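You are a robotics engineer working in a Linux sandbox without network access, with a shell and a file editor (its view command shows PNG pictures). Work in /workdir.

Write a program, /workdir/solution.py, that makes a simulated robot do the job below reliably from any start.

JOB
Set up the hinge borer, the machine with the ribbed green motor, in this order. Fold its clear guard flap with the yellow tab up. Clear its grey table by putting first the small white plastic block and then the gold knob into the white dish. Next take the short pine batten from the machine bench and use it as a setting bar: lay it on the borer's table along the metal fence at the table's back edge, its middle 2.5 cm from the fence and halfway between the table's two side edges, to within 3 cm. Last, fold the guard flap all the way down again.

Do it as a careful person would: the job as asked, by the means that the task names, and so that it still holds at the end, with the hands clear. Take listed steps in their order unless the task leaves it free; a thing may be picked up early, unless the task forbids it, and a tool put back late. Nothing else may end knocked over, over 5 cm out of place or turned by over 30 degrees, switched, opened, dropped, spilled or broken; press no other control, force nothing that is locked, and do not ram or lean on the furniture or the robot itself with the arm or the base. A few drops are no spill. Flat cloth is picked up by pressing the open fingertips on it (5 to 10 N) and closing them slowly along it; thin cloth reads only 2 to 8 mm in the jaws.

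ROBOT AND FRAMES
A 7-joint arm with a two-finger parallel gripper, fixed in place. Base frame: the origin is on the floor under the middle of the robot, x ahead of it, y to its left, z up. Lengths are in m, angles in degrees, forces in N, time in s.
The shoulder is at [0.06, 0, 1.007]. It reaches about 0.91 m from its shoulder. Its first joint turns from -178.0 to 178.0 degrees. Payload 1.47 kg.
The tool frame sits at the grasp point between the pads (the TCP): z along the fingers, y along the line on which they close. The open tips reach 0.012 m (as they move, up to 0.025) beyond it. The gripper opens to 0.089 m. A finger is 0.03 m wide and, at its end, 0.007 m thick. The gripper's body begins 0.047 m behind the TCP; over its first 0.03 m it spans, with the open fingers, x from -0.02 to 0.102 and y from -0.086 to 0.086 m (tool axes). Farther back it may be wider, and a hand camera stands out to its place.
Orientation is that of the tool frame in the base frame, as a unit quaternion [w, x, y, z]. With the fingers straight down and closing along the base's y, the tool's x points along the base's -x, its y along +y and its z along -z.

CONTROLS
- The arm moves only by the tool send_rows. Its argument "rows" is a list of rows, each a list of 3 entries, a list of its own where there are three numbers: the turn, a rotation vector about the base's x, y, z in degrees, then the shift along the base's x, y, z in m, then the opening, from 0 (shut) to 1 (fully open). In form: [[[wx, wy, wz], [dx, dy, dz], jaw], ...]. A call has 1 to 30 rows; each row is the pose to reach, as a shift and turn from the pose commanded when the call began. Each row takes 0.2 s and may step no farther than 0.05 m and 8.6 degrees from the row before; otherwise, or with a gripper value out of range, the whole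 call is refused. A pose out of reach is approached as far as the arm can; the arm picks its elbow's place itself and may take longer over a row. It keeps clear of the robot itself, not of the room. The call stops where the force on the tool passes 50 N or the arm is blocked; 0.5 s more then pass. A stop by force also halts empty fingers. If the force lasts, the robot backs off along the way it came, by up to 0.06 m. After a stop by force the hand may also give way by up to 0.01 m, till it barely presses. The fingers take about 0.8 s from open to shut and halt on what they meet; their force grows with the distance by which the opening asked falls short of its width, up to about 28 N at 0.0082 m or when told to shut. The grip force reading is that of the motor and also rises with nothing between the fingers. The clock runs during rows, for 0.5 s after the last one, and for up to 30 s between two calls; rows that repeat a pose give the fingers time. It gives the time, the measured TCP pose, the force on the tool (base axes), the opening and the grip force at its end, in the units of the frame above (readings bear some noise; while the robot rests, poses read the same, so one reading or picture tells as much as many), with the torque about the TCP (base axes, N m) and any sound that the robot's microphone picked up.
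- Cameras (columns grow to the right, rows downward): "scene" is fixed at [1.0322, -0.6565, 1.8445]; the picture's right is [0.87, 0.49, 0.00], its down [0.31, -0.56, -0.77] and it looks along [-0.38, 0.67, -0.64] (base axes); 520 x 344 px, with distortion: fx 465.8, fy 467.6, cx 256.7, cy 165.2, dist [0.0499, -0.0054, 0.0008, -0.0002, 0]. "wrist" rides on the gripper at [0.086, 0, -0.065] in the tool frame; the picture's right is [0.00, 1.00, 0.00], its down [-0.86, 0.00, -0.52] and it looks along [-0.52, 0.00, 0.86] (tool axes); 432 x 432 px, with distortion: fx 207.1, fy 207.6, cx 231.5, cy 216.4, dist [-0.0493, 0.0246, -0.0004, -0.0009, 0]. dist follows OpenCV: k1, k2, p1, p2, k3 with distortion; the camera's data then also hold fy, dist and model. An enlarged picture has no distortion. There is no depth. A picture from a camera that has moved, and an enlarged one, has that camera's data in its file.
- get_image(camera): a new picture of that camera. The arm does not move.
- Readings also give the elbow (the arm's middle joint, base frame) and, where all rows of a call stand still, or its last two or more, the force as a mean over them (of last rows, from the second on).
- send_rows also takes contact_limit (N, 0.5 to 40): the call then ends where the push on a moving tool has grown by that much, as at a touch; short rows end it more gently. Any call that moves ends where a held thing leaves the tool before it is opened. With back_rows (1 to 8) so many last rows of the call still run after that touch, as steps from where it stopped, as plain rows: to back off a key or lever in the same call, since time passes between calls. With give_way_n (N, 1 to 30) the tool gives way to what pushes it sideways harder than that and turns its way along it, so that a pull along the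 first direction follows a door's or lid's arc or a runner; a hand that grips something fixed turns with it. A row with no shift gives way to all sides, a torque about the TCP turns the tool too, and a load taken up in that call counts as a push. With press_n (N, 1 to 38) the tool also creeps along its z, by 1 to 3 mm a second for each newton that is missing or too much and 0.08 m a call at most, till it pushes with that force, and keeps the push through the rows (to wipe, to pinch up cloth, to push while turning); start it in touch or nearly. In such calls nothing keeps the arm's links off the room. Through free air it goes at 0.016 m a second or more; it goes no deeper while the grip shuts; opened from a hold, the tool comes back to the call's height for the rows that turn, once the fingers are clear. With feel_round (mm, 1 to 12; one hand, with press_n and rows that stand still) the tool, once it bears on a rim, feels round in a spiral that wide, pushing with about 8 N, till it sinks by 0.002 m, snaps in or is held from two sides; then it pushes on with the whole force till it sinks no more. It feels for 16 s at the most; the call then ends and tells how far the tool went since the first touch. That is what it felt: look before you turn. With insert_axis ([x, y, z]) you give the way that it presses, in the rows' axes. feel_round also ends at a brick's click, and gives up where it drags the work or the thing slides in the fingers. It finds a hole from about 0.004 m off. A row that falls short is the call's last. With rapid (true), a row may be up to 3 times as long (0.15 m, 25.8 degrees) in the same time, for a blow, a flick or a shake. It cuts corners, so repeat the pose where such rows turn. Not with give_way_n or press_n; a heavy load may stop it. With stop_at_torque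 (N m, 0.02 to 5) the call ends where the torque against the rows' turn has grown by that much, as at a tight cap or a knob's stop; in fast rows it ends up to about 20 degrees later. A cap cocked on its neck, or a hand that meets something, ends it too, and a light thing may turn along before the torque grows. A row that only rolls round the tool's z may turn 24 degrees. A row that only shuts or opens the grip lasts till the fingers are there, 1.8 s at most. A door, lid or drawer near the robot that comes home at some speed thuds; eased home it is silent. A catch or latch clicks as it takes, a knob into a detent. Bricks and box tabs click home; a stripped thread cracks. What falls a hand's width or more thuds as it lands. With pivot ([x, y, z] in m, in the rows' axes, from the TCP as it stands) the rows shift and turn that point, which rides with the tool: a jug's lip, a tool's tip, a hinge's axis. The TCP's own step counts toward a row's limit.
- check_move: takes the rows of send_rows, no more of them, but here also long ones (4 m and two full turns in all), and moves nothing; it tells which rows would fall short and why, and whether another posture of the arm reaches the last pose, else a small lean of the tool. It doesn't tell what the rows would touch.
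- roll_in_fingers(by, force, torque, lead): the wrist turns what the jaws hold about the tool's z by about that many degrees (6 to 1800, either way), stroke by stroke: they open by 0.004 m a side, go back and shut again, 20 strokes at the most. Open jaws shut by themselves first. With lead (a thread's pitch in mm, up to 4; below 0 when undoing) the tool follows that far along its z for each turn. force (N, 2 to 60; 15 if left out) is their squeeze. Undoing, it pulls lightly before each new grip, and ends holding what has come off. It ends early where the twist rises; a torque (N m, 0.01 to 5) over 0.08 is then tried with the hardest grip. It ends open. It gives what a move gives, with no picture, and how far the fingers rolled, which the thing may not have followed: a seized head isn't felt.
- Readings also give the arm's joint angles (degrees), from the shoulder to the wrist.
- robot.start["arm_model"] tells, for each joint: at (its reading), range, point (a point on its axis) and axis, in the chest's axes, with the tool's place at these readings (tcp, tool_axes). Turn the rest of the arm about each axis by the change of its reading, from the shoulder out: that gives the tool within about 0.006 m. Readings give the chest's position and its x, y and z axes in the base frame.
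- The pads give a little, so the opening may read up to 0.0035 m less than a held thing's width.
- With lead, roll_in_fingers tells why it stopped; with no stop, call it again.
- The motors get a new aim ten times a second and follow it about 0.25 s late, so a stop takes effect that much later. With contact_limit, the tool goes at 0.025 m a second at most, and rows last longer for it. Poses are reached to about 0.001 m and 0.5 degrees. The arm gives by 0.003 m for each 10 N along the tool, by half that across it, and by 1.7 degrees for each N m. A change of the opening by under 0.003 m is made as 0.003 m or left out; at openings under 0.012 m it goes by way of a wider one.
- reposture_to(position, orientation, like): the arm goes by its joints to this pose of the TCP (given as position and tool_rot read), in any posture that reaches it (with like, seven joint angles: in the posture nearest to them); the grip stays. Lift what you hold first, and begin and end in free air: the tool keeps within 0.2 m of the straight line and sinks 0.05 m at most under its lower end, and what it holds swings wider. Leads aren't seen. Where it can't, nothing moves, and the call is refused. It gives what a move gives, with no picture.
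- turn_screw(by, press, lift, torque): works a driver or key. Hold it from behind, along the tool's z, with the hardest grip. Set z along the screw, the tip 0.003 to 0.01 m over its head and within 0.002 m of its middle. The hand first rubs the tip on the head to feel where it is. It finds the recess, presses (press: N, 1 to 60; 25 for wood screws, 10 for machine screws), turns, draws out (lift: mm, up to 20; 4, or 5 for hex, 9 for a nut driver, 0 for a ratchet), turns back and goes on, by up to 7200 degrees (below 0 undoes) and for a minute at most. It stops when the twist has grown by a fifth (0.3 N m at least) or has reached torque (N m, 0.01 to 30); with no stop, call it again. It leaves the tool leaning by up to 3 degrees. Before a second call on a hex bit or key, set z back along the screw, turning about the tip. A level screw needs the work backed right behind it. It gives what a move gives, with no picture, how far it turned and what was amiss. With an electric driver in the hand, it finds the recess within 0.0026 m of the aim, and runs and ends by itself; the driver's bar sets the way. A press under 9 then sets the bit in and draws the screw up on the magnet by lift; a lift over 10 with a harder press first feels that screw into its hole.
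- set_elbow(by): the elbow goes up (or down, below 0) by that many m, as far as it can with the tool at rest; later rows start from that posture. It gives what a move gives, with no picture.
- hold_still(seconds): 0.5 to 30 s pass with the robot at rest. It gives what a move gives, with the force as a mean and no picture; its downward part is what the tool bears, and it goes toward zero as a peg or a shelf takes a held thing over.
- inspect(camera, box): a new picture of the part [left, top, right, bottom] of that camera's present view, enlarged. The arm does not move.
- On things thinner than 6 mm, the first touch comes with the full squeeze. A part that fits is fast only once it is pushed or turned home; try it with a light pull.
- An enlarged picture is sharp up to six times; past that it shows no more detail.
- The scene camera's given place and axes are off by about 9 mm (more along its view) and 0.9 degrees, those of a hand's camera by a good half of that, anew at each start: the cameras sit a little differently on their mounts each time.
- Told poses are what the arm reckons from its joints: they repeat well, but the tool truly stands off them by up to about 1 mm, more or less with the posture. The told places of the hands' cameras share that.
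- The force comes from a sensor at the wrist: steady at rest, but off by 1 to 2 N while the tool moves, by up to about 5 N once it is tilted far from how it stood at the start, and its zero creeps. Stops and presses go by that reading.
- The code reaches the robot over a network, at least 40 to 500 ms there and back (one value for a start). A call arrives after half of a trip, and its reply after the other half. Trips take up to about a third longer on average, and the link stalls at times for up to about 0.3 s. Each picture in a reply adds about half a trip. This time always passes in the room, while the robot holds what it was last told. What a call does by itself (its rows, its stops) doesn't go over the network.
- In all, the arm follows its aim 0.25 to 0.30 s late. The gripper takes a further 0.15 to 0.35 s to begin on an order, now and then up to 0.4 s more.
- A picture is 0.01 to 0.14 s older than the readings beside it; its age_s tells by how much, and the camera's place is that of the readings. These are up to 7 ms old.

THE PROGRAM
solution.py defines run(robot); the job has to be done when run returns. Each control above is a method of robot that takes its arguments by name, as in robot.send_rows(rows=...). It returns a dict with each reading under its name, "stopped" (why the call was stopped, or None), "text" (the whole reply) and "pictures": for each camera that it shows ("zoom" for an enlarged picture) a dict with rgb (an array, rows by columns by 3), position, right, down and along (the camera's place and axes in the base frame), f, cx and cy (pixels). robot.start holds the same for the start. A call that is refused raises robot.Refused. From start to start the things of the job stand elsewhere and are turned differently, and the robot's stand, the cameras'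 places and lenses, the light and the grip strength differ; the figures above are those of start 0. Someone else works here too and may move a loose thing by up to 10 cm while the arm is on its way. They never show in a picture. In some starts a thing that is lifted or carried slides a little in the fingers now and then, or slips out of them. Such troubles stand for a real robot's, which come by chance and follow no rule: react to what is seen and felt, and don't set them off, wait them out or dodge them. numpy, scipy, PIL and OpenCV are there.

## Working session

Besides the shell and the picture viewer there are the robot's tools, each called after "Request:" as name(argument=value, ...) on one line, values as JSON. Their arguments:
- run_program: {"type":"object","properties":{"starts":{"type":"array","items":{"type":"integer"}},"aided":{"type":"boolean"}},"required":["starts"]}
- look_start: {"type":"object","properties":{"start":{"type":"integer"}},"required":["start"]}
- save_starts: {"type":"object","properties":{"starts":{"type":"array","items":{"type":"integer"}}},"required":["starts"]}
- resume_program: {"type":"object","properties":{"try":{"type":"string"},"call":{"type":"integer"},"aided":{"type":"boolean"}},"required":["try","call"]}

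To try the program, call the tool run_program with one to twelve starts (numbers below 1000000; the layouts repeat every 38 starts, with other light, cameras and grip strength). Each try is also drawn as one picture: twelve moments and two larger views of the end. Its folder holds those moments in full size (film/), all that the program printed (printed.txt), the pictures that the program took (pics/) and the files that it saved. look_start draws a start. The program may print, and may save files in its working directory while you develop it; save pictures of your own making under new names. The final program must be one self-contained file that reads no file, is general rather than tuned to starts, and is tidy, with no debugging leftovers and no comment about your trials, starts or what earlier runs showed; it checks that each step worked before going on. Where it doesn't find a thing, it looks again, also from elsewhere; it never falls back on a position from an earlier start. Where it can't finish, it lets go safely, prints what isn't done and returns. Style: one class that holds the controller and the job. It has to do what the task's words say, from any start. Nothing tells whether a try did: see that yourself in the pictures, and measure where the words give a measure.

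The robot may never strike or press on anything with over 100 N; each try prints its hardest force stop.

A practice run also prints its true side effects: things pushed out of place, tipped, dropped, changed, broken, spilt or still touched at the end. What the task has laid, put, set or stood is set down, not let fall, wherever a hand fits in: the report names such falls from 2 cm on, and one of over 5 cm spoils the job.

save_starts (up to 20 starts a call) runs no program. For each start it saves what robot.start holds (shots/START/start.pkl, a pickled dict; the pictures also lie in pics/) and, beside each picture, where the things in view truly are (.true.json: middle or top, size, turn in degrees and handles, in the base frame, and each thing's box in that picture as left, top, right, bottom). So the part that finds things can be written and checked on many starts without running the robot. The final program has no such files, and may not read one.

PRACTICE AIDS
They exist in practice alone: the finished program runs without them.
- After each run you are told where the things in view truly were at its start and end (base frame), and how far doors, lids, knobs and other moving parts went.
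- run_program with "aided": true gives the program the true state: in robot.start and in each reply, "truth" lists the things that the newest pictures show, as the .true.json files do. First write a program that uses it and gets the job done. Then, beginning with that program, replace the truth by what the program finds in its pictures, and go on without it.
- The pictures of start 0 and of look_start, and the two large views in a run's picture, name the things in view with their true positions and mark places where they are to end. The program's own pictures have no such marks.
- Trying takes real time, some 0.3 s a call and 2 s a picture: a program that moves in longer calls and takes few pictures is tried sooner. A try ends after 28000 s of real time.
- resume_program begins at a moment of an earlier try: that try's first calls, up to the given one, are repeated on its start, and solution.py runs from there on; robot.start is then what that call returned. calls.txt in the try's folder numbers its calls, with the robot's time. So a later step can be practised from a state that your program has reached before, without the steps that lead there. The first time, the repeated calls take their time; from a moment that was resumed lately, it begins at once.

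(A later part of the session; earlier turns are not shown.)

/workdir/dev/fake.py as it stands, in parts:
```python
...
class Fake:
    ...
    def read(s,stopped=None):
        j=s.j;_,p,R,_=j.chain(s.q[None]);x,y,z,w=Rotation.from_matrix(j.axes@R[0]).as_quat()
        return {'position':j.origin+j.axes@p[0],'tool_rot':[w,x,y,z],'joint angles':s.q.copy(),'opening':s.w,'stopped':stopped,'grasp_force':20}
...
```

```bash
cd /workdir && sed -n 860,1270p solution.py
```

```text
        lines = pixels[:, None] + steps[:, None] * normals[:, None]
        colours = np.mean([colours_at(view, lines + aside * normals[:, None, ::-1] * (1, -1)) for aside in (-2, 0, 2)], 0)
        jumps = colours[:, 8:] - colours[:, :-8]
        jumps = jumps[..., 1] * (colours[:, :-8, 1] < 0.25) if by_colour else np.linalg.norm(jumps, axis=2)
        peaks = np.argmax(np.minimum(jumps, 0.3 + jumps / 10) * (1 - 0.3 * (steps[4:-4] / reach) ** 2), 1)
        good = (jumps[np.arange(len(peaks)), peaks] > 0.07) & (peaks > 0) & (peaks < jumps.shape[1] - 1)
        return spots[good], (pixels + steps[peaks + 4, None] * normals)[good], normals[good], len(spots)

    def measure_borer(self, views):
        """Fit the borer's place and the camera's mounting to the edges; give the share of them that fit."""
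        def apply(values):
            self.origin, self.axes, self.mount = np.append(values[:2], 0.0), turn("z", np.degrees(values[2])), values[3:]
            for view in views:
                self.set_camera(view)

        def misses(values):
            apply(values)
            return np.concatenate([((project(view, spots)[0] - pixels) * normals).sum(1)
                                   for view, (spots, pixels, normals, _) in zip(views, found)])

        def costs(values, scale):
            miss = misses(values)
            return np.append(np.sign(miss) * np.sqrt(np.log1p((miss / scale) ** 2)), values[3:] / MOUNT_PLAY * max(1, scale))

        values = np.array([*self.origin[:2], np.radians(heading_of(self.axes)), *self.mount])
        for reach, by_colour in ((36, True), (22, True), (12, True), (7, True), (4, False), (3, False), (2, False)):
            found = [self.find_edges(self.settle(view, 0.04), reach, by_colour) for view in views]
            values = least_squares(costs, values, x_scale=0.001, args=(reach / 4,)).x
        return (np.abs(misses(values)) < 1).sum() / max(100, sum(edges[3] for edges in found))

    def heights_at(self, name, spots):
        """The height of what a thing would stand on at each spot (0 off the bench), and whether it can rest there."""
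        (x, y), slim = spots[:, :2].T, min(SIZES[name]) / 2 - 0.004
        bases = [(np.max([x0 - x, x - x1, y0 - y, y - y1], axis=0), top)
                 for x0, x1, y0, y1, bottom, top in FIXTURES.values() if 0.5 < bottom < 0.95]
        heights, beside = (np.max([top * (outside < margin) for outside, top in bases], axis=0) for margin in (0.0, slim))
        allowed = np.isin(heights, (BENCH_Z, TABLE_Z)) & (beside <= heights) & (y > WORK_SPAN[0]) & (y < WORK_SPAN[1])
        if name in SMALL and "batten" in self.things:
            centre, axes = self.things["batten"]
            outside = np.abs((spots[:, :2] - centre[:2]) @ axes[:2]) - np.array(SIZES["batten"]) / 2
            heights[outside.max(1) < 0] = centre[2] + depth_of("batten", axes)
            allowed &= (outside.max(1) > slim) | ((outside.max(1) < 0) & (outside[:, 0] < -0.02))
        if name in SMALL and "dish" in self.things:
            radius = np.linalg.norm(spots[:, :2] - self.things["dish"][0][:2], axis=1)
            heights = np.where(radius < 0.055, np.interp(radius, (0.022, 0.055), (DISH_FLOOR, BENCH_Z + 0.024)), heights)
            allowed &= (radius < 0.036) | (radius > 0.058)
        return heights, allowed

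    def resting(self, name, centre, axes):
        """The pose in which a thing comes to rest when it is let go."""
        axes = levelled(name, axes)
        floor = max(self.heights_at(name, centre[None])[0][0], BENCH_Z)
        return np.append(centre[:2], floor + depth_of(name, axes)), axes

    def refine(self, name, views, centre, axes, step, rounds=4, pull=0.0):
        """Slide and turn a thing's pose until its outline fits best; give the pose and the fit.

        `pull` is what each step away from the given pose costs.
        """
        spin = np.degrees(step / max(SIZES[name]) * 2) * (name != "dish" and not (name == "knob" and abs(axes[2, 2]) > 0.9))

        def poses(trials):
            return centre + trials @ np.eye(trials.shape[1], 3) * (1, 1, 0), turn("z", trials[:, -1:] * bool(spin)) @ axes

        def score(trials):
            return outline_fit(name, views, *poses(trials)) - pull * np.linalg.norm(trials / steps * (1, 1, 2.5)[:len(steps)], axis=1)

        steps = np.array([step, step, spin] if spin else [step, step])
        best, fit = climb(score, 0 * steps, steps, rounds)
        return tuple(part[0] for part in poses(best[None])), fit

    def search(self, name, views, around, radius, lying, headings):
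        """The pose near a point in which the views show a thing best, and the fit."""
        pitch = 0.004 if name in SMALL else 0.006
        grid = np.arange(-radius, radius + 0.001, pitch)
        spots = np.stack(np.meshgrid(grid, grid), -1).reshape(-1, 2) + around[:2]
        floors, allowed = self.heights_at(name, spots)
        places = np.c_[spots, floors + depth_of(name, lying)][allowed]
        likely = np.zeros(len(places), bool)
        for view in views:
            likely |= may_show(name, view, places)
        places, turns = places[likely], turn("z", np.array(headings)[:, None]) @ lying
        spot, way = np.indices((len(places), len(turns))).reshape(2, -1)
        for share in (0.45, -0.45, 0.2, -0.2) * (name == "batten"):
            clear = self.heights_at(name, (places[spot] + share * SIZES[name][0] * turns[way, :, 0])[:, :2])[0] < places[spot, 2]
            spot, way = spot[clear], way[clear]
        if not len(spot):
            return None, 0.0
        for stride, keep in ((3, 1500), (1, 150)):
            fits = np.concatenate([outline_fit(name, views, places[spot[part]], turns[way[part]], pitch / 2, stride)
                                   for part in np.array_split(np.arange(len(spot)), len(spot) // 10000 + 1)])
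            order = np.argsort(-fits)[:keep]
            spot, way = spot[order], way[order]
        results = []
        while len(spot) and len(results) < 16:
            results.append(self.refine(name, views, places[spot[0]], turns[way[0]], pitch / 2.5))
            other = (np.linalg.norm(places[spot] - places[spot[0]], axis=1) > 1.2 * pitch) | (turns[way, :, 0] @ turns[way[0], :, 0] < 0.8)
            spot, way = spot[other], way[other]
        allowed = self.heights_at(name, np.array([pose[0] for pose, _ in results]))[1]
        return max(compress(results, allowed), key=lambda result: result[1], default=(None, 0.0))

    def recognise(self, name, views, radius):
        """The pose in which the views show a thing, within a radius of where it was last seen; None if they do not."""
        (least, sure), options = FITS[name], [(0.0, None)]
        if name in self.things and any(shown_share(name, view, *self.things[name]) >= 0.3 for view in views):
            pose, fit = self.refine(name, views, *self.things[name], 0.002, pull=0.01)
            if outline_fit(name, views, *stack([pose]), unseen=0.5)[0] > 1.4 * sure:
                return pose
            options += [(1.15 * fit, pose)] * int(fit > least)
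        for lying, headings, weight in RESTS[name]:
            pose, fit = self.search(name, views, self.last_seen[name], radius, lying, headings)
            options += [(weight * fit, pose)] * int(fit > sure)
        return max(options, key=lambda option: option[0])[1]

    def guard_angle(self, expected):
        """The guard's angle as the hand camera sees it; of two that look alike, the one nearer the expected."""
        view = self.settle(self.snap(), 0.02, GUARD_PARTS)

        def score(trials):
            sums, counts = outline_support("guard", [view], HINGE + trials[:, 1:] @ view.axes[:, :2].T,
                                           turn("y", trials[:, :1]), 0.0015, 1)
            return (sums.sum(1) / (counts.sum(1) + 20) - 5 * np.linalg.norm(trials[:, 1:], axis=1)
                    - 0.08 * np.clip(np.abs(trials[:, 0] - expected) / 10 - 1, 0, 1))

        trials = np.array(list(product(np.arange(0.0, GUARD_UP + 1, 2), (-0.0015, 0, 0.0015), (-0.0015, 0, 0.0015))))
        best, fit = climb(score, trials[np.argmax(score(trials))], (1.0, 0.0005, 0.0005), 3)
        return np.clip(best[0], 0.0, GUARD_UP) if fit > 0.2 else None

    # ---------------------------------------------------------------- going to look

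    def view_pose(self, target, heading, slope, roll, distance):
        """The pose from which the hand camera looks at a target, `slope` degrees off straight down."""
        axes = aim(heading, slope + SIGHT * (-1 if roll else 1), roll)
        sight = axes @ turn("y", -SIGHT)[:, 2]
        return target - distance * sight - axes @ CAMERA_PLACE, axes

    def go_to_view(self, target, distance, slope, side, rolls=(0, 180), marks=None):
        """Bring the hand camera to where it has a clear sight of a target, and of the marks round it."""
        facing = heading_to(self.shoulder, target) / 2 + side
        width = self.reading["opening"] if self.held else FULL_OPEN
        if marks is None:
            marks = target + np.array([0.03 * turn("z", angle)[:, 0] for angle in range(0, 360, 60)])
        solids = stack(self.obstacles((*SIZES, "bench")).values())

        def make(pose):
            if self.path_room([pose], width, load=self.held) < 0.025:
                return None
            if self.held and not self.may_carry(pose[0][None]):
                return None
            return 4.0 * is_hidden(pose[0] + pose[1] @ CAMERA_PLACE, marks, solids).mean(), [pose], None

        plan = self.choose((abs(swing) / 50 + abs(tilt) / 25 + (stretch - 1) * 2,
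                            lambda pose=self.view_pose(target, facing + swing, slope + tilt, roll, distance * stretch): make(pose))
                           for swing, tilt, roll, stretch in product((0, -25, 25, -50, 50), (0, -15, 15, 30), rolls, (1, 1.25)))
        if not plan or not self.go_to_start(*plan[:2]):
            return False
        if not self.held:
            self.set_jaws(FULL_OPEN)
        return True

    def look_round(self, shift):
        """Pictures of the whole bench, one after another; `shift` varies the side that they are taken from."""
        for target, side, rolls in OUTLOOKS:
            if self.go_to_view(np.array(target), 0.36, 25, side + shift, rolls):
                yield self.snap()

    def survey(self):
        """Find the borer, measure its place, and note the loose things that show."""
        scene, wrist = (self.view_of(self.reading["pictures"][camera], camera == "wrist") for camera in ("scene", "wrist"))
        swings = [35, -70]
        while self.locate_borer([scene, wrist]) < 80:
            if not swings:
                raise RuntimeError("the hinge borer is not found")
            self.glide([(self.pose[0], turn("z", swings.pop(0)) @ self.pose[1])])
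            wrist = self.snap()
        rough, views, self.margin = (self.origin, self.axes, self.mount), [], 0.04
        for shift in (0, 25, -25):
            for view in self.look_round(shift):
                views.append(view)
                self.origin, self.axes, self.mount = rough
                if self.measure_borer([wrist, *views]) > 0.6:
                    self.margin = 0.01
                else:
                    (self.origin, self.axes, self.mount), self.margin = rough, 0.04
            if len(views) >= 3 and self.margin < 0.04:
                break
        else:
            raise RuntimeError("the hinge borer's table is not seen well enough")
        self.margin = 0.0
        views = [self.settle(view) for view in views]
        for name, (middle, radius) in HAUNTS.items():
            self.last_seen[name] = np.array(middle)
            self.note(name, self.recognise(name, views, radius))

    def note(self, name, pose):
        """Record where a thing is; what lies in the dish goes along with it."""
        if pose is None:
            return
        shift = pose[0] - self.things.get(name, pose)[0]
        if np.linalg.norm(shift) > 0.01:
            self.misses[name] = 0
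            for content in self.contents() if name == "dish" else ():
                self.note(content, moved(self.things[content], shift))
        self.things[name], self.last_seen[name] = pose, pose[0]

    def contents(self):
        """The small things that lie in the dish."""
        return [name for name in SMALL if {name, "dish"} <= set(self.things) and self.in_dish(name)
                and not (self.held and self.held[0] == name)]

    def confirm(self, name, view):
        """Correct a thing's pose a little from a view; False if it ought to show there but does not.

        A slanting view tells little along its line of sight, and a part of the batten little along its length.
        A thing that was found unmoved after one miss is trusted to be there at the next.
        """
        centre, axes = self.things[name]
        share = shown_share(name, view, centre, axes)
        if share < (0.3 if name == "batten" else 0.5):
            return True
        pose = self.recognise(name, [view], 0.12)
        if pose is None or np.linalg.norm(pose[0] - centre) > 0.012:
            self.misses[name] += 1
            return self.misses[name] > 1
        blind = axes[:, 0] * (share < 0.9) if name == "batten" else unit(centre - view.eye) * (1, 1, 0)
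        self.note(name, moved(pose, -blind * (blind @ (pose[0] - centre))))
        return True

    def marks_on(self, name):
        """Points all over a thing, a little raised, that a good view has in sight."""
        centre, axes = self.things[name]
        return centre + OUTLINES[name][::3, 0] @ axes.T + 0.012 * UP

    def find_nearby(self, name):
        """Look for a thing near where it was last seen: from here, then from above and from the sides."""
        views, before, radius = [], None, 0.13 if name in self.things else 0.3
        for slope, side in ((None, 0), (15, 0), (40, 0), (25, 50), (25, -50)):
            marks = self.marks_on(name) if name in self.things else None
            if slope and not self.go_to_view(self.last_seen[name], 0.28, slope, side, marks=marks):
                continue
            view = self.snap()
            ray = self.last_seen[name] - view.eye
            steep = np.linalg.norm(ray) < min(0.4, -ray[2] / 0.6)
            if not slope and not (steep and in_sight(view, *project(view, self.last_seen[name]))):
                continue
            views.append(view)
            pose = self.recognise(name, [view], radius)
            share = shown_share(name, view, *pose) if pose else 0.0
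            if (share > 0.85 and steep) or (share > 0.6 and before and np.linalg.norm(pose[0] - before[0]) < 0.005):
                break
            if share > 0.6:
                self.last_seen[name], before = pose[0], pose
        else:
            pose = self.recognise(name, views, radius)
        self.note(name, pose)
        return pose is not None

    def find(self, name):
        """Find a thing, near where it was last seen or else anywhere on the bench.

        The white block may not show in the white dish: once let go there, it is there unless it shows beside it.
        """
        for shift in (0, 25, None):
            if self.find_nearby(name) or (name == "block" and name in self.contents()):
                return
            if shift is not None:
                self.things.pop(name, None)
                self.note(name, self.recognise(name, list(self.look_round(shift)), 0.9))
        raise RuntimeError(f"the {name} is not found")

    # ---------------------------------------------------------------- the guard

    def guard_path(self, start, end, low_pitch, high_pitch):
        """The way in to the tab, along its arc, and out. The tab turns a little between the pads."""
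        arc = []
        for angle in np.linspace(start, end, int(abs(end - start) / 6) + 2):
            axes = aim(0, np.interp(angle, (0, GUARD_UP), (low_pitch, high_pitch)))
            grip = HINGE + turn("y", angle) @ (TAB_GRIP - HINGE)
            arc.append((grip - axes @ (-0.005, 0, tip_reach(0.05) - 0.006), axes))
        return [moved(arc[0], -0.035 * arc[0][1][:, 2]), *arc, moved(arc[-1], -0.035 * arc[-1][1][:, 2])]

    def fold_guard(self, goal):
        """Pinch the yellow tab by its ends and lead the guard to its stop; each further pull goes a little beyond."""
        pulls = 0
        for _ in range(8):
            end = goal + 3 + 2 * pulls if goal else -7 - 2 * pulls
            self.set_jaws(0.072)
            plan = self.choose((abs(low - 82) / 40 + abs(high - 45) / 40,
                                lambda pitches=(low, high): (0.0, self.guard_path(self.guard, end, *pitches), None))
                               for low in (74, 78, 82, 88) for high in (40, 45, 52))
            if not plan or not self.go_to_start(*plan[:2]):
                continue
            arc = plan[0][1:-1]
            if self.glide(arc[:1], 0.005, contact_limit=6) and abs(self.set_jaws(0.038) - 0.05) < 0.006:
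                if self.glide(arc[1:-3], 0.007):
                    self.glide(arc[1:][-3:], 0.0012)
                nearest = np.argmin([np.linalg.norm(pose[0] - self.pose[0]) for pose in arc])
                self.guard = np.clip(np.linspace(self.guard, end, len(arc))[nearest], 0.0, GUARD_UP)
                pulls = min(pulls + 1, 3)
            self.set_jaws(0.072)
            self.glide([moved(self.pose, -0.035 * self.pose[1][:, 2])], 0.01)
            seen = self.guard_angle(self.guard)
            if seen is None and self.go_to_view(HINGE, 0.22, 45, 35, (0,), HINGE[None] - 0.02 * AHEAD):
                seen = self.guard_angle(self.guard)
            if seen is not None and abs(seen - goal) < 1.0 + 1.5 * pulls:
                self.guard, self.setbacks = goal, 0
                return
            self.guard = self.guard if seen is None else seen
            self.setbacks += 1
        raise RuntimeError("the guard is not folded " + ("up" if goal else "down"))

    # ---------------------------------------------------------------- taking things

    def floor_under(self, name):
        return self.things[name][0][2] - depth_of(name, self.things[name][1])

    def ways_out(self, pose, width, **options):
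        """The roomiest way in two legs from a pose into free air: (room, far pose, near pose)."""
        back = -pose[1][:, 2]
        level = unit(back * (1, 1, 0)) if back[2] < 0.95 else -AHEAD
        firsts = [0.035 * back, 0.035 * UP] + [0.04 * level + 0.003 * UP] * int(back[2] < 0.8)
        rooms = [self.path_room([pose, moved(pose, leg)], width, **options) for leg in firsts]
        near = moved(pose, firsts[int(np.argmax(np.minimum(rooms, 0.015)))])
        best = (-1.0, None)
        for leg in (0.04 * UP, 0.05 * back, -0.06 * AHEAD + 0.02 * UP, 0.06 * level + 0.02 * UP,
                    -0.07 * AHEAD, 0.06 * LEFT + 0.02 * UP, -0.06 * LEFT + 0.02 * UP, -0.12 * AHEAD + 0.02 * UP):
            far = moved(near, leg)
            room = min(self.path_room([near, far], width, **options), 0.015,
                       self.path_room([far], width) - 0.008)
            if room > best[0] + 0.001:
                best = (room, far)
        return min(max(rooms), best[0]), best[1], near

    def grip_pose(self, point, floor, width, heading, pitch, roll, setback=0.0):
        """The pose that has a point between the pads, with their lowest corner just over the floor.

        With a setback of 0 the point lies in the pads' middle, with 1 at their far edge.
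        """
        axes, tilt = aim(heading, pitch, roll), np.radians(pitch)
        rise = point[2] - floor - 0.0025
        behind = rise * np.tan(tilt)
        before = min(rise / max(np.tan(tilt), 1e-6), 0.03 / np.cos(tilt) - behind)
        corner = point - rise * UP - (before - behind + setback * (before + behind)) / 2 * turn("z", heading)[:, 0]
        return corner + 0.015 * aim(heading, pitch)[:, 0] - tip_reach(width) * axes[:, 2], axes

    def small_grips(self, name):
        """Grips on the block or the knob: (cost, pose, width held, width to come in with)."""
        (centre, axes), floor = self.things[name], self.floor_under(name)
        point = np.array([*centre[:2], floor + 0.008])
        if name == "knob":
            lines = [(heading, 0.026, 0.0) for heading in range(-180, 180, 15)]
        else:
            lines = [(heading_of(axes[:, k:]) + side + skew, width, 1.0 * (k != 1) + abs(skew) / 12)
                     for k, width in enumerate(SIZES[name]) if abs(axes[2, k]) < 0.5
                     for side, skew in product((90, -90), (0, -12, 12))]
        return [(cost + pitch / 70 + setback * 1.5 + (0.024 - play) * (100 if name == "knob" else 50),
                 self.grip_pose(point, floor, width, heading, pitch, roll, setback), width, width + play)
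                for (heading, width, cost), (pitch, roll), setback, play in product(
                    lines, [(0, 0), *product((12, 24, 35, 44), (0, 180)), (55, 0), (61, 0), (66, 0)],
                    (0.0, 0.3, 0.55), (0.024, 0.018, 0.014))]

    def open_grips(self, name, grips, need=0.004):
        """The grips that have room, each with the cost of being tight added."""
        places, axes = stack(grip[1] for grip in grips)
        widths = np.array([grip[2:4] for grip in grips])
        room = np.zeros(len(grips))
        for held, wide in np.unique(widths, axis=0):
            same = (widths == (held, wide)).all(1)
            room[same] = np.minimum(
                self.hand_room(places[same], axes[same], wide, close=(*TOPS, name)),
                self.hand_room(places[same], axes[same], held, close=TOPS, without=(name,)))
        return [(grip[0] + tightness(gap), *grip[1:]) for grip, gap in zip(grips, room) if gap > need]

    def ease_at(self, name, centre):
        """The cost of the easiest grip if the thing stood at another place; None if none has room there."""
        kept = self.things[name]
        self.things[name] = (centre, kept[1])
        grips = self.batten_grips() if name == "batten" else self.small_grips(name)
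        ease = min((grip[0] for grip in self.open_grips(name, grips[::2 if name == "batten" else 3])), default=None)
        self.things[name] = kept
        return ease

    def plan_small_pick(self, name, need):
        def make(pose, held, wide):
            room, far, near = self.ways_out(pose, wide, close=(*TOPS, name))
            return (tightness(room), [far, near, pose], (held, wide)) if room > need else None

        return self.choose((cost, lambda grip=grip: make(*grip))
                           for cost, *grip in self.open_grips(name, self.small_grips(name), need))

    def correction(self, name, planned):
        """Look at a thing again; give how far and how many degrees it is off where it was planned for."""
        if not self.confirm(name, self.snap()):
            return np.full(3, np.inf), 0.0
        centre, axes = self.things[name]
        if name == "knob":
            return centre - planned[0], 0.0
        swing = Rotation.from_matrix(axes @ planned[1].T).as_rotvec(degrees=True)
        return centre - planned[0], wrap(swing[2], 180) if np.linalg.norm(swing[:2]) < 1 else 90.0

    def come_near(self, name, planned, near, step=0.012):
        """Go on to a pose close to a thing, looking before and after; give its shift and twist if it is still about in place."""
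        shift, twist = self.correction(name, planned)
        if np.linalg.norm(shift) < 0.012 and abs(twist) < 12:
            self.glide([near], step)
            shift, twist = self.correction(name, planned)
            if np.linalg.norm(shift) < 0.008 and abs(twist) < 8:
                return shift, twist
        return None

    def take(self, name, path, posture, held, wide):
```

```bash
cd /workdir && sed -n 1270,1666p solution.py
```

```text
    def take(self, name, path, posture, held, wide):
        """Come in by a path (far, near, grip, ...), looking on the way, and grip; tell if it holds.

        The small things are widest at their foot, so the pads go right down to the top that they stand on.
        """
        planned, (far, near, grip) = self.things[name], path[:3]
        self.set_jaws(wide)
        if not self.go_to_start(path, posture):
            return False
        off = self.come_near(name, planned, near)
        if off:
            swing = turn("z", off[1])
            grip = (planned[0] + off[0] + swing @ (grip[0] - planned[0]), swing @ grip[1])
            if self.path_room([grip], wide, close=(*TOPS, name)) > 0.001:
                self.glide([moved(grip, near[0] - path[2][0]), moved(grip, -0.002 * UP * (name in SMALL))], 0.005, contact_limit=5)
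                if np.linalg.norm(self.pose[0] - grip[0]) < 0.004:
                    if held - 0.012 < self.set_jaws(0.0) < held + 0.013:
                        (centre, axes), (place, tool) = self.things[name], self.pose
                        self.held, self.setbacks = (name, (centre - place) @ tool * (1, 0, 1), tool.T @ axes), 0
                        return True
                    self.set_jaws(wide)
                self.glide([near], 0.008)
        self.glide([far], 0.012)
        self.setbacks += 1
        return False

    def let_go(self):
        """Note where the load comes to rest once it is out of the jaws; give its name."""
        (name, centre, axes), (place, tool) = self.held, self.pose
        self.held = None
        self.note(name, self.resting(name, place + tool @ centre, tool @ axes))
        return name

    def carry(self, path, step=0.02):
        """Take the load along a path; tell whether it got there."""
        return self.glide(path, step) and bool(self.held)

    def set_down(self, depth, force):
        """Lower the load until it rests, and open the jaws a little."""
        self.glide([moved(self.pose, -depth * UP)], 0.0025, contact_limit=force)
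        if self.held:
            self.let_go()
            self.set_jaws(self.reading["opening"] + RELEASE)

    # ---------------------------------------------------------------- pushing things

    def pusher_pose(self, axes, point, floor, direction):
        """The pose in which the shut hand hangs just over the floor, its tips' leading low corner at a point."""
        lowest = min((corners(shape) @ axes.T)[:, 2].min() for shape in hand_boxes(0.0))
        tips = np.array(list(product((-0.015, 0.015), (-0.007, 0.007), (tip_reach(0.0),)))) @ axes.T
        tips = tips[np.argsort(tips[:, 2])[:2]]
        lead = tips[tips @ direction > (tips @ direction).max() - 0.002].mean(0)
        return (point - lead) * (1, 1, 0) + (floor + 0.0022 - lowest) * UP, axes

    def shove(self, name, strokes, force):
        """Push a thing with the shut fingers along the cheapest of the strokes (cost, poses, its new place)."""
        def make(poses, goal):
            leave = moved(poses[-1], -0.012 * unit((poses[-1][0] - poses[-2][0]) * (1, 1, 0)))
            room = self.path_room(poses, 0.0, close=TOPS, without=(name,))
            if room < LEAST_GAP:
                return None
            way_in = self.ways_out(poses[0], 0.0, close=(*TOPS, name))
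            way_out = self.ways_out(leave, 0.0, close=TOPS, without=(name,))
            room = min(room, way_in[0], way_out[0])
            return (tightness(room), [*way_in[1:], *poses, leave, *way_out[:0:-1]], goal) if room > LEAST_GAP else None

        planned = self.things[name]
        self.set_jaws(0.0)
        plan = self.choose((cost, lambda stroke=stroke: make(*stroke)) for cost, *stroke in strokes)
        if not plan or not self.go_to_start(*plan[:2]):
            return False
        far, near, start, *stroke, leave, out, free = plan[0]
        self.setbacks += 1
        if not self.come_near(name, planned, near):
            self.glide([far], 0.012)
            return True
        if self.glide([start], 0.005, contact_limit=5):
            done = self.glide(stroke, 0.005, contact_limit=force)
            self.note(name, (plan[2], planned[1]))
            if done:
                self.setbacks = 0
                self.glide([leave, out, free], 0.012)
                return True
            self.glide([moved(self.pose, leave[0] - stroke[-1][0]), start], 0.012)
        self.glide([near, far], 0.012)
        return True

    def sweep_out(self, name):
        """Push a small thing that no grip reaches to where one does."""
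        (centre, axes), floor = self.things[name], self.floor_under(name)
        strokes = []
        for side, slant, distance in product((1, -1), (0, 12), (0.05, 0.08, 0.11)):
            direction = turn("z", side * (90 + slant))[:, 0]
            goal = centre + distance * direction
            if not self.can_slide(name, [(place + 0.002 * UP, axes) for place in (centre + 0.01 * direction, goal + 0.01 * direction)]):
                continue
            ease = self.ease_at(name, goal)
            if ease is None:
                continue
            rear = centre - direction * (0.013 if name == "knob" else np.abs(direction @ axes) @ SIZES[name] / 2)
            for (pitch, roll, cost), beyond in product(((56, 90, 0.0), (56, -90, 0.0), (65, 40 * side, 1.0)), (0.004, 0.001)):
                pose = self.pusher_pose(aim(side * slant, pitch, roll), rear + beyond * AHEAD, floor, direction)
                strokes.append((ease + cost + distance * 5 - beyond * 100,
                                [moved(pose, -0.009 * direction), moved(pose, distance * direction)], goal))
        return self.shove(name, strokes, 8)

    def drag(self, name):
        """Slide a thing to where the fingers fit round it, with the fingertips pressed on its top."""
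        centre, axes = self.things[name]
        shifts = [np.array([x, y, 0.0]) for x, y in product((0.0, -0.04, -0.08, -0.12, 0.04), np.arange(-0.08, 0.081, 0.01))]
        moves = []
        for shift in sorted(shifts, key=np.linalg.norm):
            effort = np.linalg.norm(shift) * 6
            if len(moves) >= 5 and effort + 0.3 > moves[0][0]:
                break
            slide = [(centre + 0.002 * UP + share * shift, axes) for share in (0.2, 1.1)]
            ease = self.ease_at(name, centre + shift) if effort > 0.1 and self.can_slide(name, slide) else None
            if ease is not None:
                moves = sorted([*moves, (ease + effort, shift)], key=lambda move: move[0])[:5]

        def make(shift, tool, spot):
            tips = np.vstack([corners(shape) for shape in hand_boxes(0.0)[len(HAND_PARTS):]]) @ tool.T
            lowest = tips[tips[:, 2] < tips[:, 2].min() + 0.001].mean(0)
            press = (centre + spot + depth_of(name, -axes) * UP - lowest, tool)
            path = [moved(press, 0.05 * UP), press, moved(press, shift), moved(press, shift + 0.05 * UP)]
            room = self.path_room(path, 0.0, close=TOPS, without=(name,))
            return (tightness(room), path, None) if room > LEAST_GAP else None

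        if name == "batten":
            across = np.cross(UP, axes[:, 0]) * np.sign(axes[0, 0])
            tools = [(pitch / 50 + abs(along) * 30 + abs(aside) * 40, aim(heading_of(axes) + side, pitch, roll),
                      along * axes[:, 0] + aside * across)
                     for side, pitch, roll, along, aside in product(
                         (0, 180), (0, 15, 28, 40), (90, -90), (0.0, -0.02, 0.02), (0.0, -0.006, -0.011, 0.006))]
        else:
            tools = [(pitch / 40 + abs(heading) / 200 - back * 60, aim(heading, pitch, roll), back * AHEAD)
                     for heading, pitch, roll, back in product(
                         range(-90, 91, 30), (0, 15, 28, 40, 52), (0, 90, -90, 180), (0.0, -0.004))]
        self.set_jaws(0.0)
        plan = self.choose((cost + more, lambda way=(shift, tool, spot): make(*way))
                           for cost, shift in moves for more, tool, spot in tools)
        if not plan or not self.go_to_start(*plan[:2]):
            return False
        _, press, end, _ = plan[0]
        off = self.come_near(name, (centre, axes), moved(press, 0.012 * UP))
        if off and not self.glide([moved(press, off[0] + 0.006 * UP), moved(press, off[0] - 0.006 * UP)], 0.002, contact_limit=3):
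            down = moved(self.pose, -0.003 * UP)
            self.glide([down, down, moved(down, end[0] - press[0])], 0.004)
            self.note(name, moved((centre, axes), end[0] - press[0]))
        self.glide([moved(self.pose, 0.05 * UP)], 0.012)
        return True

    def can_slide(self, name, slide):
        """Whether a thing can slide between two poses without meeting another or leaving its top."""
        places, axes = sample_path(slide)
        world = stack(self.obstacles((name, "bench")).values())
        half = np.array(SIZES[name]) * ((0.35, 0.35, 0.5) if name == "knob" else 0.5)
        one, other = np.indices((len(places), len(world[0]))).reshape(2, -1)
        gaps = box_gaps((places[one], axes[one], np.tile(half, (len(one), 1))), tuple(item[other] for item in world))
        return gaps.min() > 0.001 and top_at(places[-1], 0.02) == top_at(places[0], 0.0)

    # ---------------------------------------------------------------- the block and the knob

    def in_dish(self, name):
        return (np.linalg.norm((self.things[name][0] - self.things["dish"][0])[:2]) < 0.042
                and self.things[name][0][2] < BENCH_Z + 0.04)

    def dish_turns(self):
        """Orientations in which the hand might come to the dish; the first keep the load as level as it lay."""
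        (name, _, axes), (place, tool) = self.held, self.pose
        tool = uprighting(tool @ axes @ self.things[name][1][2]) @ tool
        before, after = heading_to(self.shoulder, place), heading_to(self.shoulder, self.things["dish"][0])
        pitch = np.degrees(np.arccos(np.clip(-tool[2, 2], -1, 1)))
        level = unit(np.cross(-UP, tool[:, 2]))
        turns = []
        for swing, upright, lean in product(range(-180, 180, 20), {0, 15 * (pitch // 30), 15 * (pitch // 15)}, (0, 15, 30)):
            final = (turn("z", after) @ turn("y", -lean) @ turn("z", swing - before)
                     @ Rotation.from_rotvec(-upright * level, degrees=True).as_matrix() @ tool)
            turns.append((abs(swing) / 100 + (upright + lean > 0) * 0.7 + (upright + lean) / 40, final))
        return sorted(turns, key=lambda option: option[0])

    def dish_path(self, final):
        """The way down to where the load hangs just over a free part of the dish's floor: (cost, path, None)."""
        (name, centre, axes), width = self.held, self.reading["opening"]
        shapes = [(centre, axes, np.array(SIZES[name]) / 2), *hand_boxes(width)[len(HAND_PARTS):]]
        lowest = min((corners(shape) @ final[2]).min() for shape in shapes)
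        rest = (self.things["dish"][0] - final @ centre) * (1, 1, 0) + (DISH_FLOOR - lowest) * UP
        if name == "block":
            spots = [side * 0.012 * unit(np.cross((final @ axes)[:, 1], UP)) for side in (1, -1)]
        else:
            spots = [radius * turn("z", angle)[:, 0] for radius in (0.017, 0.021) for angle in range(0, 360, 20)]
        offsets = np.array([spot + height * UP for spot, height in product(spots, (0.006, 0.010, 0.014, 0.018))])
        near = {"load": self.held, "close": (*TOPS, "dish")}
        room = self.hand_room(rest + offsets, np.tile(final, (len(offsets), 1, 1)), width + RELEASE, **near)
        costs = offsets[:, 2] * 150 + [tightness(2 * gap) if gap > LEAST_GAP else np.inf for gap in room]
        pose = (rest + offsets[np.argmin(costs)], final)
        path = [moved(pose, (0.043 - offsets[np.argmin(costs), 2]) * UP), pose]
        return (costs.min(), path, None) if costs.min() < np.inf and self.path_room(path, width, **near) > LEAST_GAP else None

    def carry_to_dish(self):
        """Bring the load over the dish, low and straight if the arm allows; give the pose to let it down to."""
        width, here, turns = self.reading["opening"], self.pose, self.dish_turns()
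        need = min(0.012, self.path_room([here], width, load=self.held) - 0.001)
        best = (np.inf,)
        for cost, final in turns:
            made = cost + 1.0 < best[0] and self.dish_path(final)
            if made and cost + made[0] < best[0]:
                over, pose = made[1]
                height = max(here[0][2], pose[0][2] + TABLE_Z - DISH_FLOOR + 0.025)
                lane = (np.array([min(here[0][0], -0.11), here[0][1], height]), here[1])
                routes = [[*start, (np.array([x, pose[0][1] + aside, height]), final), over]
                          for x, aside in ((pose[0][0], 0.07), (pose[0][0], 0.0), (-0.15, 0.0)) for start in ([], [lane])]
                for route in [[over]] * int(np.linalg.norm(here[0] - over[0]) < 0.12) + routes:
                    if self.path_room([here, *route], width, load=self.held) > need and self.can_glide([*route, pose]):
                        best = (cost + made[0], route, pose)
                        break
        if best[0] < np.inf:
            return best[2] if self.carry(best[1]) else None
        plan = self.choose((cost, lambda final=final: self.dish_path(final)) for cost, final in turns)
        return plan[0][1] if plan and self.go_to_start(*plan[:2]) and self.held else None

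    def put_down_in_dish(self):
        """Carry the load to the dish, make sure that the dish and its contents are still there, and set it down."""
        for _ in range(6):
            planned = self.things["dish"]
            pose = self.carry_to_dish()
            if not self.held:
                return
            view = self.snap()
            missed = [name for name in ("dish", *self.contents()) if not pose or not self.confirm(name, view)]
            for name in missed:
                self.find(name)
            shift = self.things["dish"][0] - planned[0]
            if not missed and self.carry([moved(pose, shift + 0.014 * UP)], 0.01):
                self.set_down(0.035, 3)
                self.glide([moved(self.pose, 0.02 * UP), moved(self.pose, 0.07 * UP)], 0.012)
            if not self.held:
                return
        raise RuntimeError("the dish cannot be reached")

    def put_in_dish(self, name):
        for _ in range(12):
            if self.in_dish(name):
                break
            plan = self.plan_small_pick(name, 0.004)
            if not plan and not self.sweep_out(name) and not self.drag(name):
                plan = self.plan_small_pick(name, 0.001)
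            if plan and self.take(name, plan[0], plan[1], *plan[2]):
                far, near, grip = plan[0]
                low = moved(near, (grip[0] - near[0]) * UP + 0.036 * UP)
                roomy = self.path_room([near, low], self.reading["opening"], load=self.held, close=TOPS) > 0.016
                if self.carry([moved(self.pose, 0.003 * UP), near, low if roomy else far], 0.008) or self.held:
                    self.put_down_in_dish()
            self.find(name)
        if not self.in_dish(name):
            raise RuntimeError(f"the {name} is not in the dish")

    # ---------------------------------------------------------------- the batten

    def batten_grips(self):
        """Grips across the batten: (cost, pose, width held, width to come in with).

        A hand that leans to the side rolls the batten a little as it shuts.
        """
        (centre, axes), floor = self.things["batten"], self.floor_under("batten")
        grips = []
        for side, (pitch, roll), wide, depth, lean in product(
                (0, 180), [(0, 0), *product((15, 28), (0, 180)), (40, 0), (52, 0)], (0.062, 0.048), (0.023, 0.017), (0, -10, 10, -20, 20)):
            place, tool = self.grip_pose(centre + 0.003 * UP, floor + 0.0255 - depth, 0.034, heading_of(axes) + side, pitch, roll)
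            tilt = Rotation.from_rotvec(lean * axes[:, 0], degrees=True).as_matrix()
            grips += [(abs(offset) * 22 + pitch / 60 + (0.062 - wide) * 40 + (depth < 0.02) * 0.4 + abs(lean) / 12,
                       (centre + tilt @ (place - centre) + offset * axes[:, 0], tilt @ tool), 0.034, wide)
                      for offset in np.linspace(-0.1, 0.1, 11)]
        return grips

    def batten_route(self, grip):
        """Ways for the gripped batten to the front of the borer's table, as paths of the tool."""
        centre, axes = self.things["batten"]
        high = TABLE_Z + 0.018 + depth_of("batten", axes)

        def tool(x, y, z, swing=0.0):
            return np.array([x, y, z]) + turn("z", swing) @ (grip[0] - centre), turn("z", swing) @ grip[1]

        first = wrap(90 - heading_of(axes), 180)
        swings = (first, first - 180 * np.sign(first)) if abs(first) > 45 else (first,)
        for x, (back, lane), swing in product((-0.115, -0.14), ((0, None), (0, -0.37), (0.05, -0.37), (0.12, -0.37)), swings):
            x0, y0 = max(centre[0] - back, min(centre[0], x)), centre[1] if lane is None else lane
            yield [tool(*centre[:2], centre[2] + 0.005), tool(x0, y0, centre[2] + 0.008), tool(x0, y0, high),
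                   tool(min(x0, x), y0, high), tool(x, 0.0, high, swing), tool(x, 0.0, high - 0.012, swing)]

    def plan_batten_pick(self):
        centre, axes = self.things["batten"]

        def make(pose, held, wide):
            room, far, near = self.ways_out(pose, wide, close=(*TOPS, "batten"))
            load = ("batten", (centre - pose[0]) @ pose[1], pose[1].T @ axes)
            best = None
            for route in self.batten_route(pose) if room > LEAST_GAP else ():
                gap = min(room, self.path_room(route, held, load=load, close=TOPS))
                if gap > LEAST_GAP and (not best or tightness(gap) < best[0] - 0.2):
                    path = [far, near, pose, *route, moved(route[-1], 0.06 * UP)]
                    if self.plan_posture(path):
                        best = (tightness(gap), path, (held, wide))
                        if best[0] < 0.2:
                            break
            return best

        return self.choose((cost, lambda grip=grip: make(*grip))
                           for cost, *grip in self.open_grips("batten", self.batten_grips(), 0.003))

    def move_batten_to_table(self, plan):
        if not self.take("batten", plan[0], plan[1], *plan[2]):
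            return
        planned, *route, _ = plan[0][2:]
        place, tool = self.pose
        route = [moved(pose, (place - planned[0]) * (1, 1, 0)) for pose in route[:3]] + route[3:]
        if self.carry(route[:3], 0.01) and self.carry(route[3:], 0.02) or self.held:
            self.set_down(0.12, 7)
        _, far, near = self.ways_out(self.pose, self.reading["opening"], close=TOPS, without=("batten",))
        self.glide([near, far], 0.012)

    def push_batten(self):
        """Slide the batten, which lies along the fence's direction, back to its place."""
        centre, _ = self.things["batten"]
        stations = np.linspace(centre[0] - 0.018, BATTEN_GOAL[0], 6)
        strokes = []
        for first, last, roll in product((52, 42, 30, 18, 8), (54, 50), (90, -90)):
            pitches = np.interp(stations, (-0.13, 0.02), (first, last))
            faces = stations - SIZES["batten"][1] / 2 - 0.014 * np.cos(np.radians(pitches))
            strokes.append(((52 - first) / 30 + (54 - last) / 20,
                            [self.pusher_pose(aim(0, pitch, roll), np.array([x, centre[1], 0.0]), TABLE_Z, AHEAD)
                             for x, pitch in zip(faces, pitches)], np.array([BATTEN_GOAL[0], *centre[1:]])))
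        return self.shove("batten", strokes, 9)

    def lay_batten(self):
        for tries_left in range(12, -1, -1):
            centre, axes = self.things["batten"]
            skew, off = abs(wrap(heading_of(axes) - 90, 180)), centre[:2] - BATTEN_GOAL
            on_table = centre[2] > TABLE_Z
            if on_table and skew < 4 and abs(off[0]) < 0.01 and abs(off[1]) < 0.02:
                return
            if not tries_left:
                raise RuntimeError("the batten does not lie along the fence")
            if on_table and abs(off[1]) < (0.012 if centre[0] < -0.06 else 0.02) and skew < (6 if centre[0] < -0.06 else 25):
                self.push_batten()
            else:
                plan = self.plan_batten_pick()
                if plan:
                    self.move_batten_to_table(plan)
                else:
                    self.drag("batten")
            self.find("batten")

    # ---------------------------------------------------------------- the job

    def raise_guard(self):
        """Fold the guard up, and find what it hid."""
        self.survey()
        self.fold_guard(GUARD_UP)
        for name in HAUNTS:
            if name not in self.things:
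                self.find(name)

    def check_dish(self):
        """See that both things still lie in the dish, and put back one that does not."""
        self.find("dish")
        for name in SMALL:
            self.find(name)
            self.put_in_dish(name)

    def withdraw(self):
        """Set down what the hand still holds, and take the hand clear of everything."""
        if self.held:
            self.set_down(0.35, 5)
        _, far, near = self.ways_out(self.pose, self.reading["opening"], close=(*TOPS, *SIZES))
        self.glide([near, far] if self.can_glide([near, far]) else [near], 0.012)
        self.go_to_view(np.array([-0.05, 0.0, TABLE_Z]), 0.36, 35, 0)

    def run(self):
        steps = [("fold the guard up", self.raise_guard),
                 ("put the block into the dish", lambda: self.put_in_dish("block")),
                 ("put the knob into the dish", lambda: self.put_in_dish("knob")),
                 ("lay the batten along the fence", self.lay_batten),
                 ("check the dish", self.check_dish),
                 ("fold the guard down", lambda: self.fold_guard(0.0))]
        try:
            while steps:
                steps[0][1]()
                steps.pop(0)
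        except (RuntimeError, self.robot.Refused) as trouble:
            print(f"Stopped, because {trouble}. Not done: {', '.join(task for task, _ in steps)}.")
        if self.things:
            self.withdraw()


def run(robot):
    BorerSetup(robot).run()
```

```bash
cd /workdir && rm -rf dev/src_bak19 && cp -r src dev/src_bak19 && awk 'length>130 {print FILENAME": "FNR": "length}' src/*.py; python3 -m pyflakes solution.py 2>&1 | head; for f in src/*.py; do echo $f; head -c 60 $f | head -2 | cat -A | cut -c1-60; tail -n 2 $f | cat -A | cut -c1-60; done; cat dev/edit.py
python3 - <<'E'
import re,ast
s=open('solution.py').read()
t=ast.parse(s)
names=[n.name for n in ast.walk(t) if isinstance(n,ast.FunctionDef)]
for n in t.body:
    if isinstance(n,ast.Assign):
        for x in ast.walk(n.targets[0]):
            if isinstance(x,ast.Name): names.append(x.id)
for n in set(names):
    c=len(re.findall(r'\b'+n+r'\b',s))
    if c<2: print('unused',n)
E
```

```text
src/b_see.py: 90: 134
src/d_view.py: 129: 134
src/d_view.py: 160: 139
src/d_view.py: 216: 131
src/e_job.py: 155: 131
src/e_job.py: 235: 136
src/e_job.py: 408: 139
python3.13: No module named pyflakes
src/a_head.py
"""Set up the hinge borer: guard up, clear the table, lay th
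$
$
src/b_see.py
def edges_of(vertices, spacing):$
    """Samples along the ed
         "dish": [(np.eye(3), [0], 1.0)],$
         "batten": [(np.eye(3), range(0, 180, 3), 1.0), (tur
src/c_motion.py
class BorerSetup:$
    """The controller and the job."""$
        return ready$
$
src/d_view.py
    # ------------------------------------------------------
                self.note(name, self.recognise(name, list(se
        raise RuntimeError(f"the {name} is not found")$
src/e_job.py
    # ------------------------------------------------------
        if self.things:$
            self.withdraw()$
src/f_tail.py
$
$
def run(robot):$
    BorerSetup(robot).run()$
import re
class F:
    def __init__(s,p): s.p=p;s.s=open(p).read()
    def __enter__(s): return s
    def __exit__(s,*a):
        if a[0] is None: open(s.p,'w').write(s.s)
    def rep(s,a,b,n=1):
        assert s.s.count(a)>=1,('missing',a);assert n is None or s.s.count(a)==n,(s.s.count(a),a);s.s=s.s.replace(a,b)
    def sub(s,name,new):
        m=re.search(r'    def '+name+r'\(.*?(?=\n    def |\n    @|\n    # -----|\n\n\ndef |\Z)',s.s,re.S);assert m,name
        s.s=s.s[:m.start()]+(new.strip('\n')+'\n' if new.strip() else '')+s.s[m.end()+(0 if new.strip() else 1):]
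    def fun(s,name,new):
        m=re.search(r'\ndef '+name+r'\(.*?(?=\n\n\n|\n*\Z)',s.s,re.S);assert m,name
        s.s=s.s[:m.start()]+('\n'+new.strip('\n') if new.strip() else '')+s.s[m.end()+(0 if new.strip() else 2):]
unused __init__
```

```bash
cd /workdir && awk 'length>120 {print FILENAME": "FNR": "$0}' src/*.py
```

```text
src/a_head.py: 55: BODIES["block"] = np.array([(x, y, z) for x, z in ((-0.01, -0.01), (0.01, -0.01), (0.01, 0.01), (0.004, 0.01), (-0.01, -0.004))
src/b_see.py: 16:     return np.array([turn("z", 360 * k / sides) @ (radius, 0, height) for radius, height in profile for k in range(sides)])
src/b_see.py: 23:     maps = cv2.initUndistortRectifyMap(lens, np.array(picture.get("dist", [0.0] * 5)), None, lens, rgb.shape[1::-1], cv2.CV_32FC1)
src/b_see.py: 90:     whole = SimpleNamespace(**{**vars(view), "middle": view.middle + 5000, "size": view.size + 10000, "depths": np.full((1, 1), 9.0)})
src/b_see.py: 131:     sides = np.argmax(np.hstack([outward[:, :2], -outward[:, :2]]) * np.tile(np.ptp(edges[:, 0, :2], axis=0), 2) ** 2, 1)
src/b_see.py: 139:         sharp = np.maximum(jumps[:, 1] - (jumps[:, 0] + jumps[:, 2]) * (0.2 if blur else 0.5), 0.0) / (jumps[:, 1] + faint)
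src/b_see.py: 153:         seen = in_sight(view, pixels, depths).all(2) & ((unit(view.eye - places) * (axes @ SLANT)).sum(1) > 0.3)[:, None]
src/b_see.py: 203: TABLE_EDGES = np.array([edge for edge in edges_of(corners(box(FIXTURES["table"])), 0.012) if edge[0, 0] < FENCE_X - 0.001])
src/c_motion.py: 117:                     boxes[f"dish {k}"] = (centre + spoke @ (0.044, 0, 0.002), spoke @ turn("y", -40), (0.016, 0.014, 0.002))
src/c_motion.py: 289:                 on_course = stray < 8 or (stray < 25 and self.swing_is_free(self.posture, posture, *(np.array(needs) - 0.004)))
src/d_view.py: 25:         solids = self.obstacles((*SIZES, "bench", "columns", "drill quill", "feed lever", "wall", "side wall", *without))
src/d_view.py: 50:         (x, y, heading), best = max((climb(score, stand, (0.015, 0.015, 2.0), 3) for stand in stands[np.argsort(-scores)[:10]]),
src/d_view.py: 65:         colours = np.mean([colours_at(view, lines + aside * normals[:, None, ::-1] * (1, -1)) for aside in (-2, 0, 2)], 0)
src/d_view.py: 75:             self.origin, self.axes, self.mount = np.append(values[:2], 0.0), turn("z", np.degrees(values[2])), values[3:]
src/d_view.py: 86:             return np.append(np.sign(miss) * np.sqrt(np.log1p((miss / scale) ** 2)), values[3:] / MOUNT_PLAY * max(1, scale))
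src/d_view.py: 99:         heights, beside = (np.max([top * (outside < margin) for outside, top in bases], axis=0) for margin in (0.0, slim))
src/d_view.py: 108:             heights = np.where(radius < 0.055, np.interp(radius, (0.022, 0.055), (DISH_FLOOR, BENCH_Z + 0.024)), heights)
src/d_view.py: 123:         spin = np.degrees(step / max(SIZES[name]) * 2) * (name != "dish" and not (name == "knob" and abs(axes[2, 2]) > 0.9))
src/d_view.py: 126:             return centre + trials @ np.eye(trials.shape[1], 3) * (1, 1, 0), turn("z", trials[:, -1:] * bool(spin)) @ axes
src/d_view.py: 129:             return outline_fit(name, views, *poses(trials)) - pull * np.linalg.norm(trials / steps * (1, 1, 2.5)[:len(steps)], axis=1)
src/d_view.py: 148:             clear = self.heights_at(name, (places[spot] + share * SIZES[name][0] * turns[way, :, 0])[:, :2])[0] < places[spot, 2]
src/d_view.py: 160:             other = (np.linalg.norm(places[spot] - places[spot[0]], axis=1) > 1.2 * pitch) | (turns[way, :, 0] @ turns[way[0], :, 0] < 0.8)
src/d_view.py: 216:                             lambda pose=self.view_pose(target, facing + swing, slope + tilt, roll, distance * stretch): make(pose))
src/d_view.py: 217:                            for swing, tilt, roll, stretch in product((0, -25, 25, -50, 50), (0, -15, 15, 30), rolls, (1, 1.25)))
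src/d_view.py: 232:         scene, wrist = (self.view_of(self.reading["pictures"][camera], camera == "wrist") for camera in ("scene", "wrist"))
src/e_job.py: 132:         """Go on to a pose close to a thing, looking before and after; give its shift and twist if it is still about in place."""
src/e_job.py: 155:                 self.glide([moved(grip, near[0] - path[2][0]), moved(grip, -0.002 * UP * (name in SMALL))], 0.005, contact_limit=5)
src/e_job.py: 235:             if not self.can_slide(name, [(place + 0.002 * UP, axes) for place in (centre + 0.01 * direction, goal + 0.01 * direction)]):
src/e_job.py: 241:             for (pitch, roll, cost), beyond in product(((56, 90, 0.0), (56, -90, 0.0), (65, 40 * side, 1.0)), (0.004, 0.001)):
src/e_job.py: 250:         shifts = [np.array([x, y, 0.0]) for x, y in product((0.0, -0.04, -0.08, -0.12, 0.04), np.arange(-0.08, 0.081, 0.01))]
src/e_job.py: 286:         if off and not self.glide([moved(press, off[0] + 0.006 * UP), moved(press, off[0] - 0.006 * UP)], 0.002, contact_limit=3):
src/e_job.py: 316:         for swing, upright, lean in product(range(-180, 180, 20), {0, 15 * (pitch // 30), 15 * (pitch // 15)}, (0, 15, 30)):
src/e_job.py: 338:         return (costs.min(), path, None) if costs.min() < np.inf and self.path_room(path, width, **near) > LEAST_GAP else None
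src/e_job.py: 352:                           for x, aside in ((pose[0][0], 0.07), (pose[0][0], 0.0), (-0.15, 0.0)) for start in ([], [lane])]
src/e_job.py: 408:                 (0, 180), [(0, 0), *product((15, 28), (0, 180)), (40, 0), (52, 0)], (0.062, 0.048), (0.023, 0.017), (0, -10, 10, -20, 20)):
src/e_job.py: 409:             place, tool = self.grip_pose(centre + 0.003 * UP, floor + 0.0255 - depth, 0.034, heading_of(axes) + side, pitch, roll)
src/e_job.py: 426:         for x, (back, lane), swing in product((-0.115, -0.14), ((0, None), (0, -0.37), (0.05, -0.37), (0.12, -0.37)), swings):
src/e_job.py: 484:             if on_table and abs(off[1]) < (0.012 if centre[0] < -0.06 else 0.02) and skew < (6 if centre[0] < -0.06 else 25):
```

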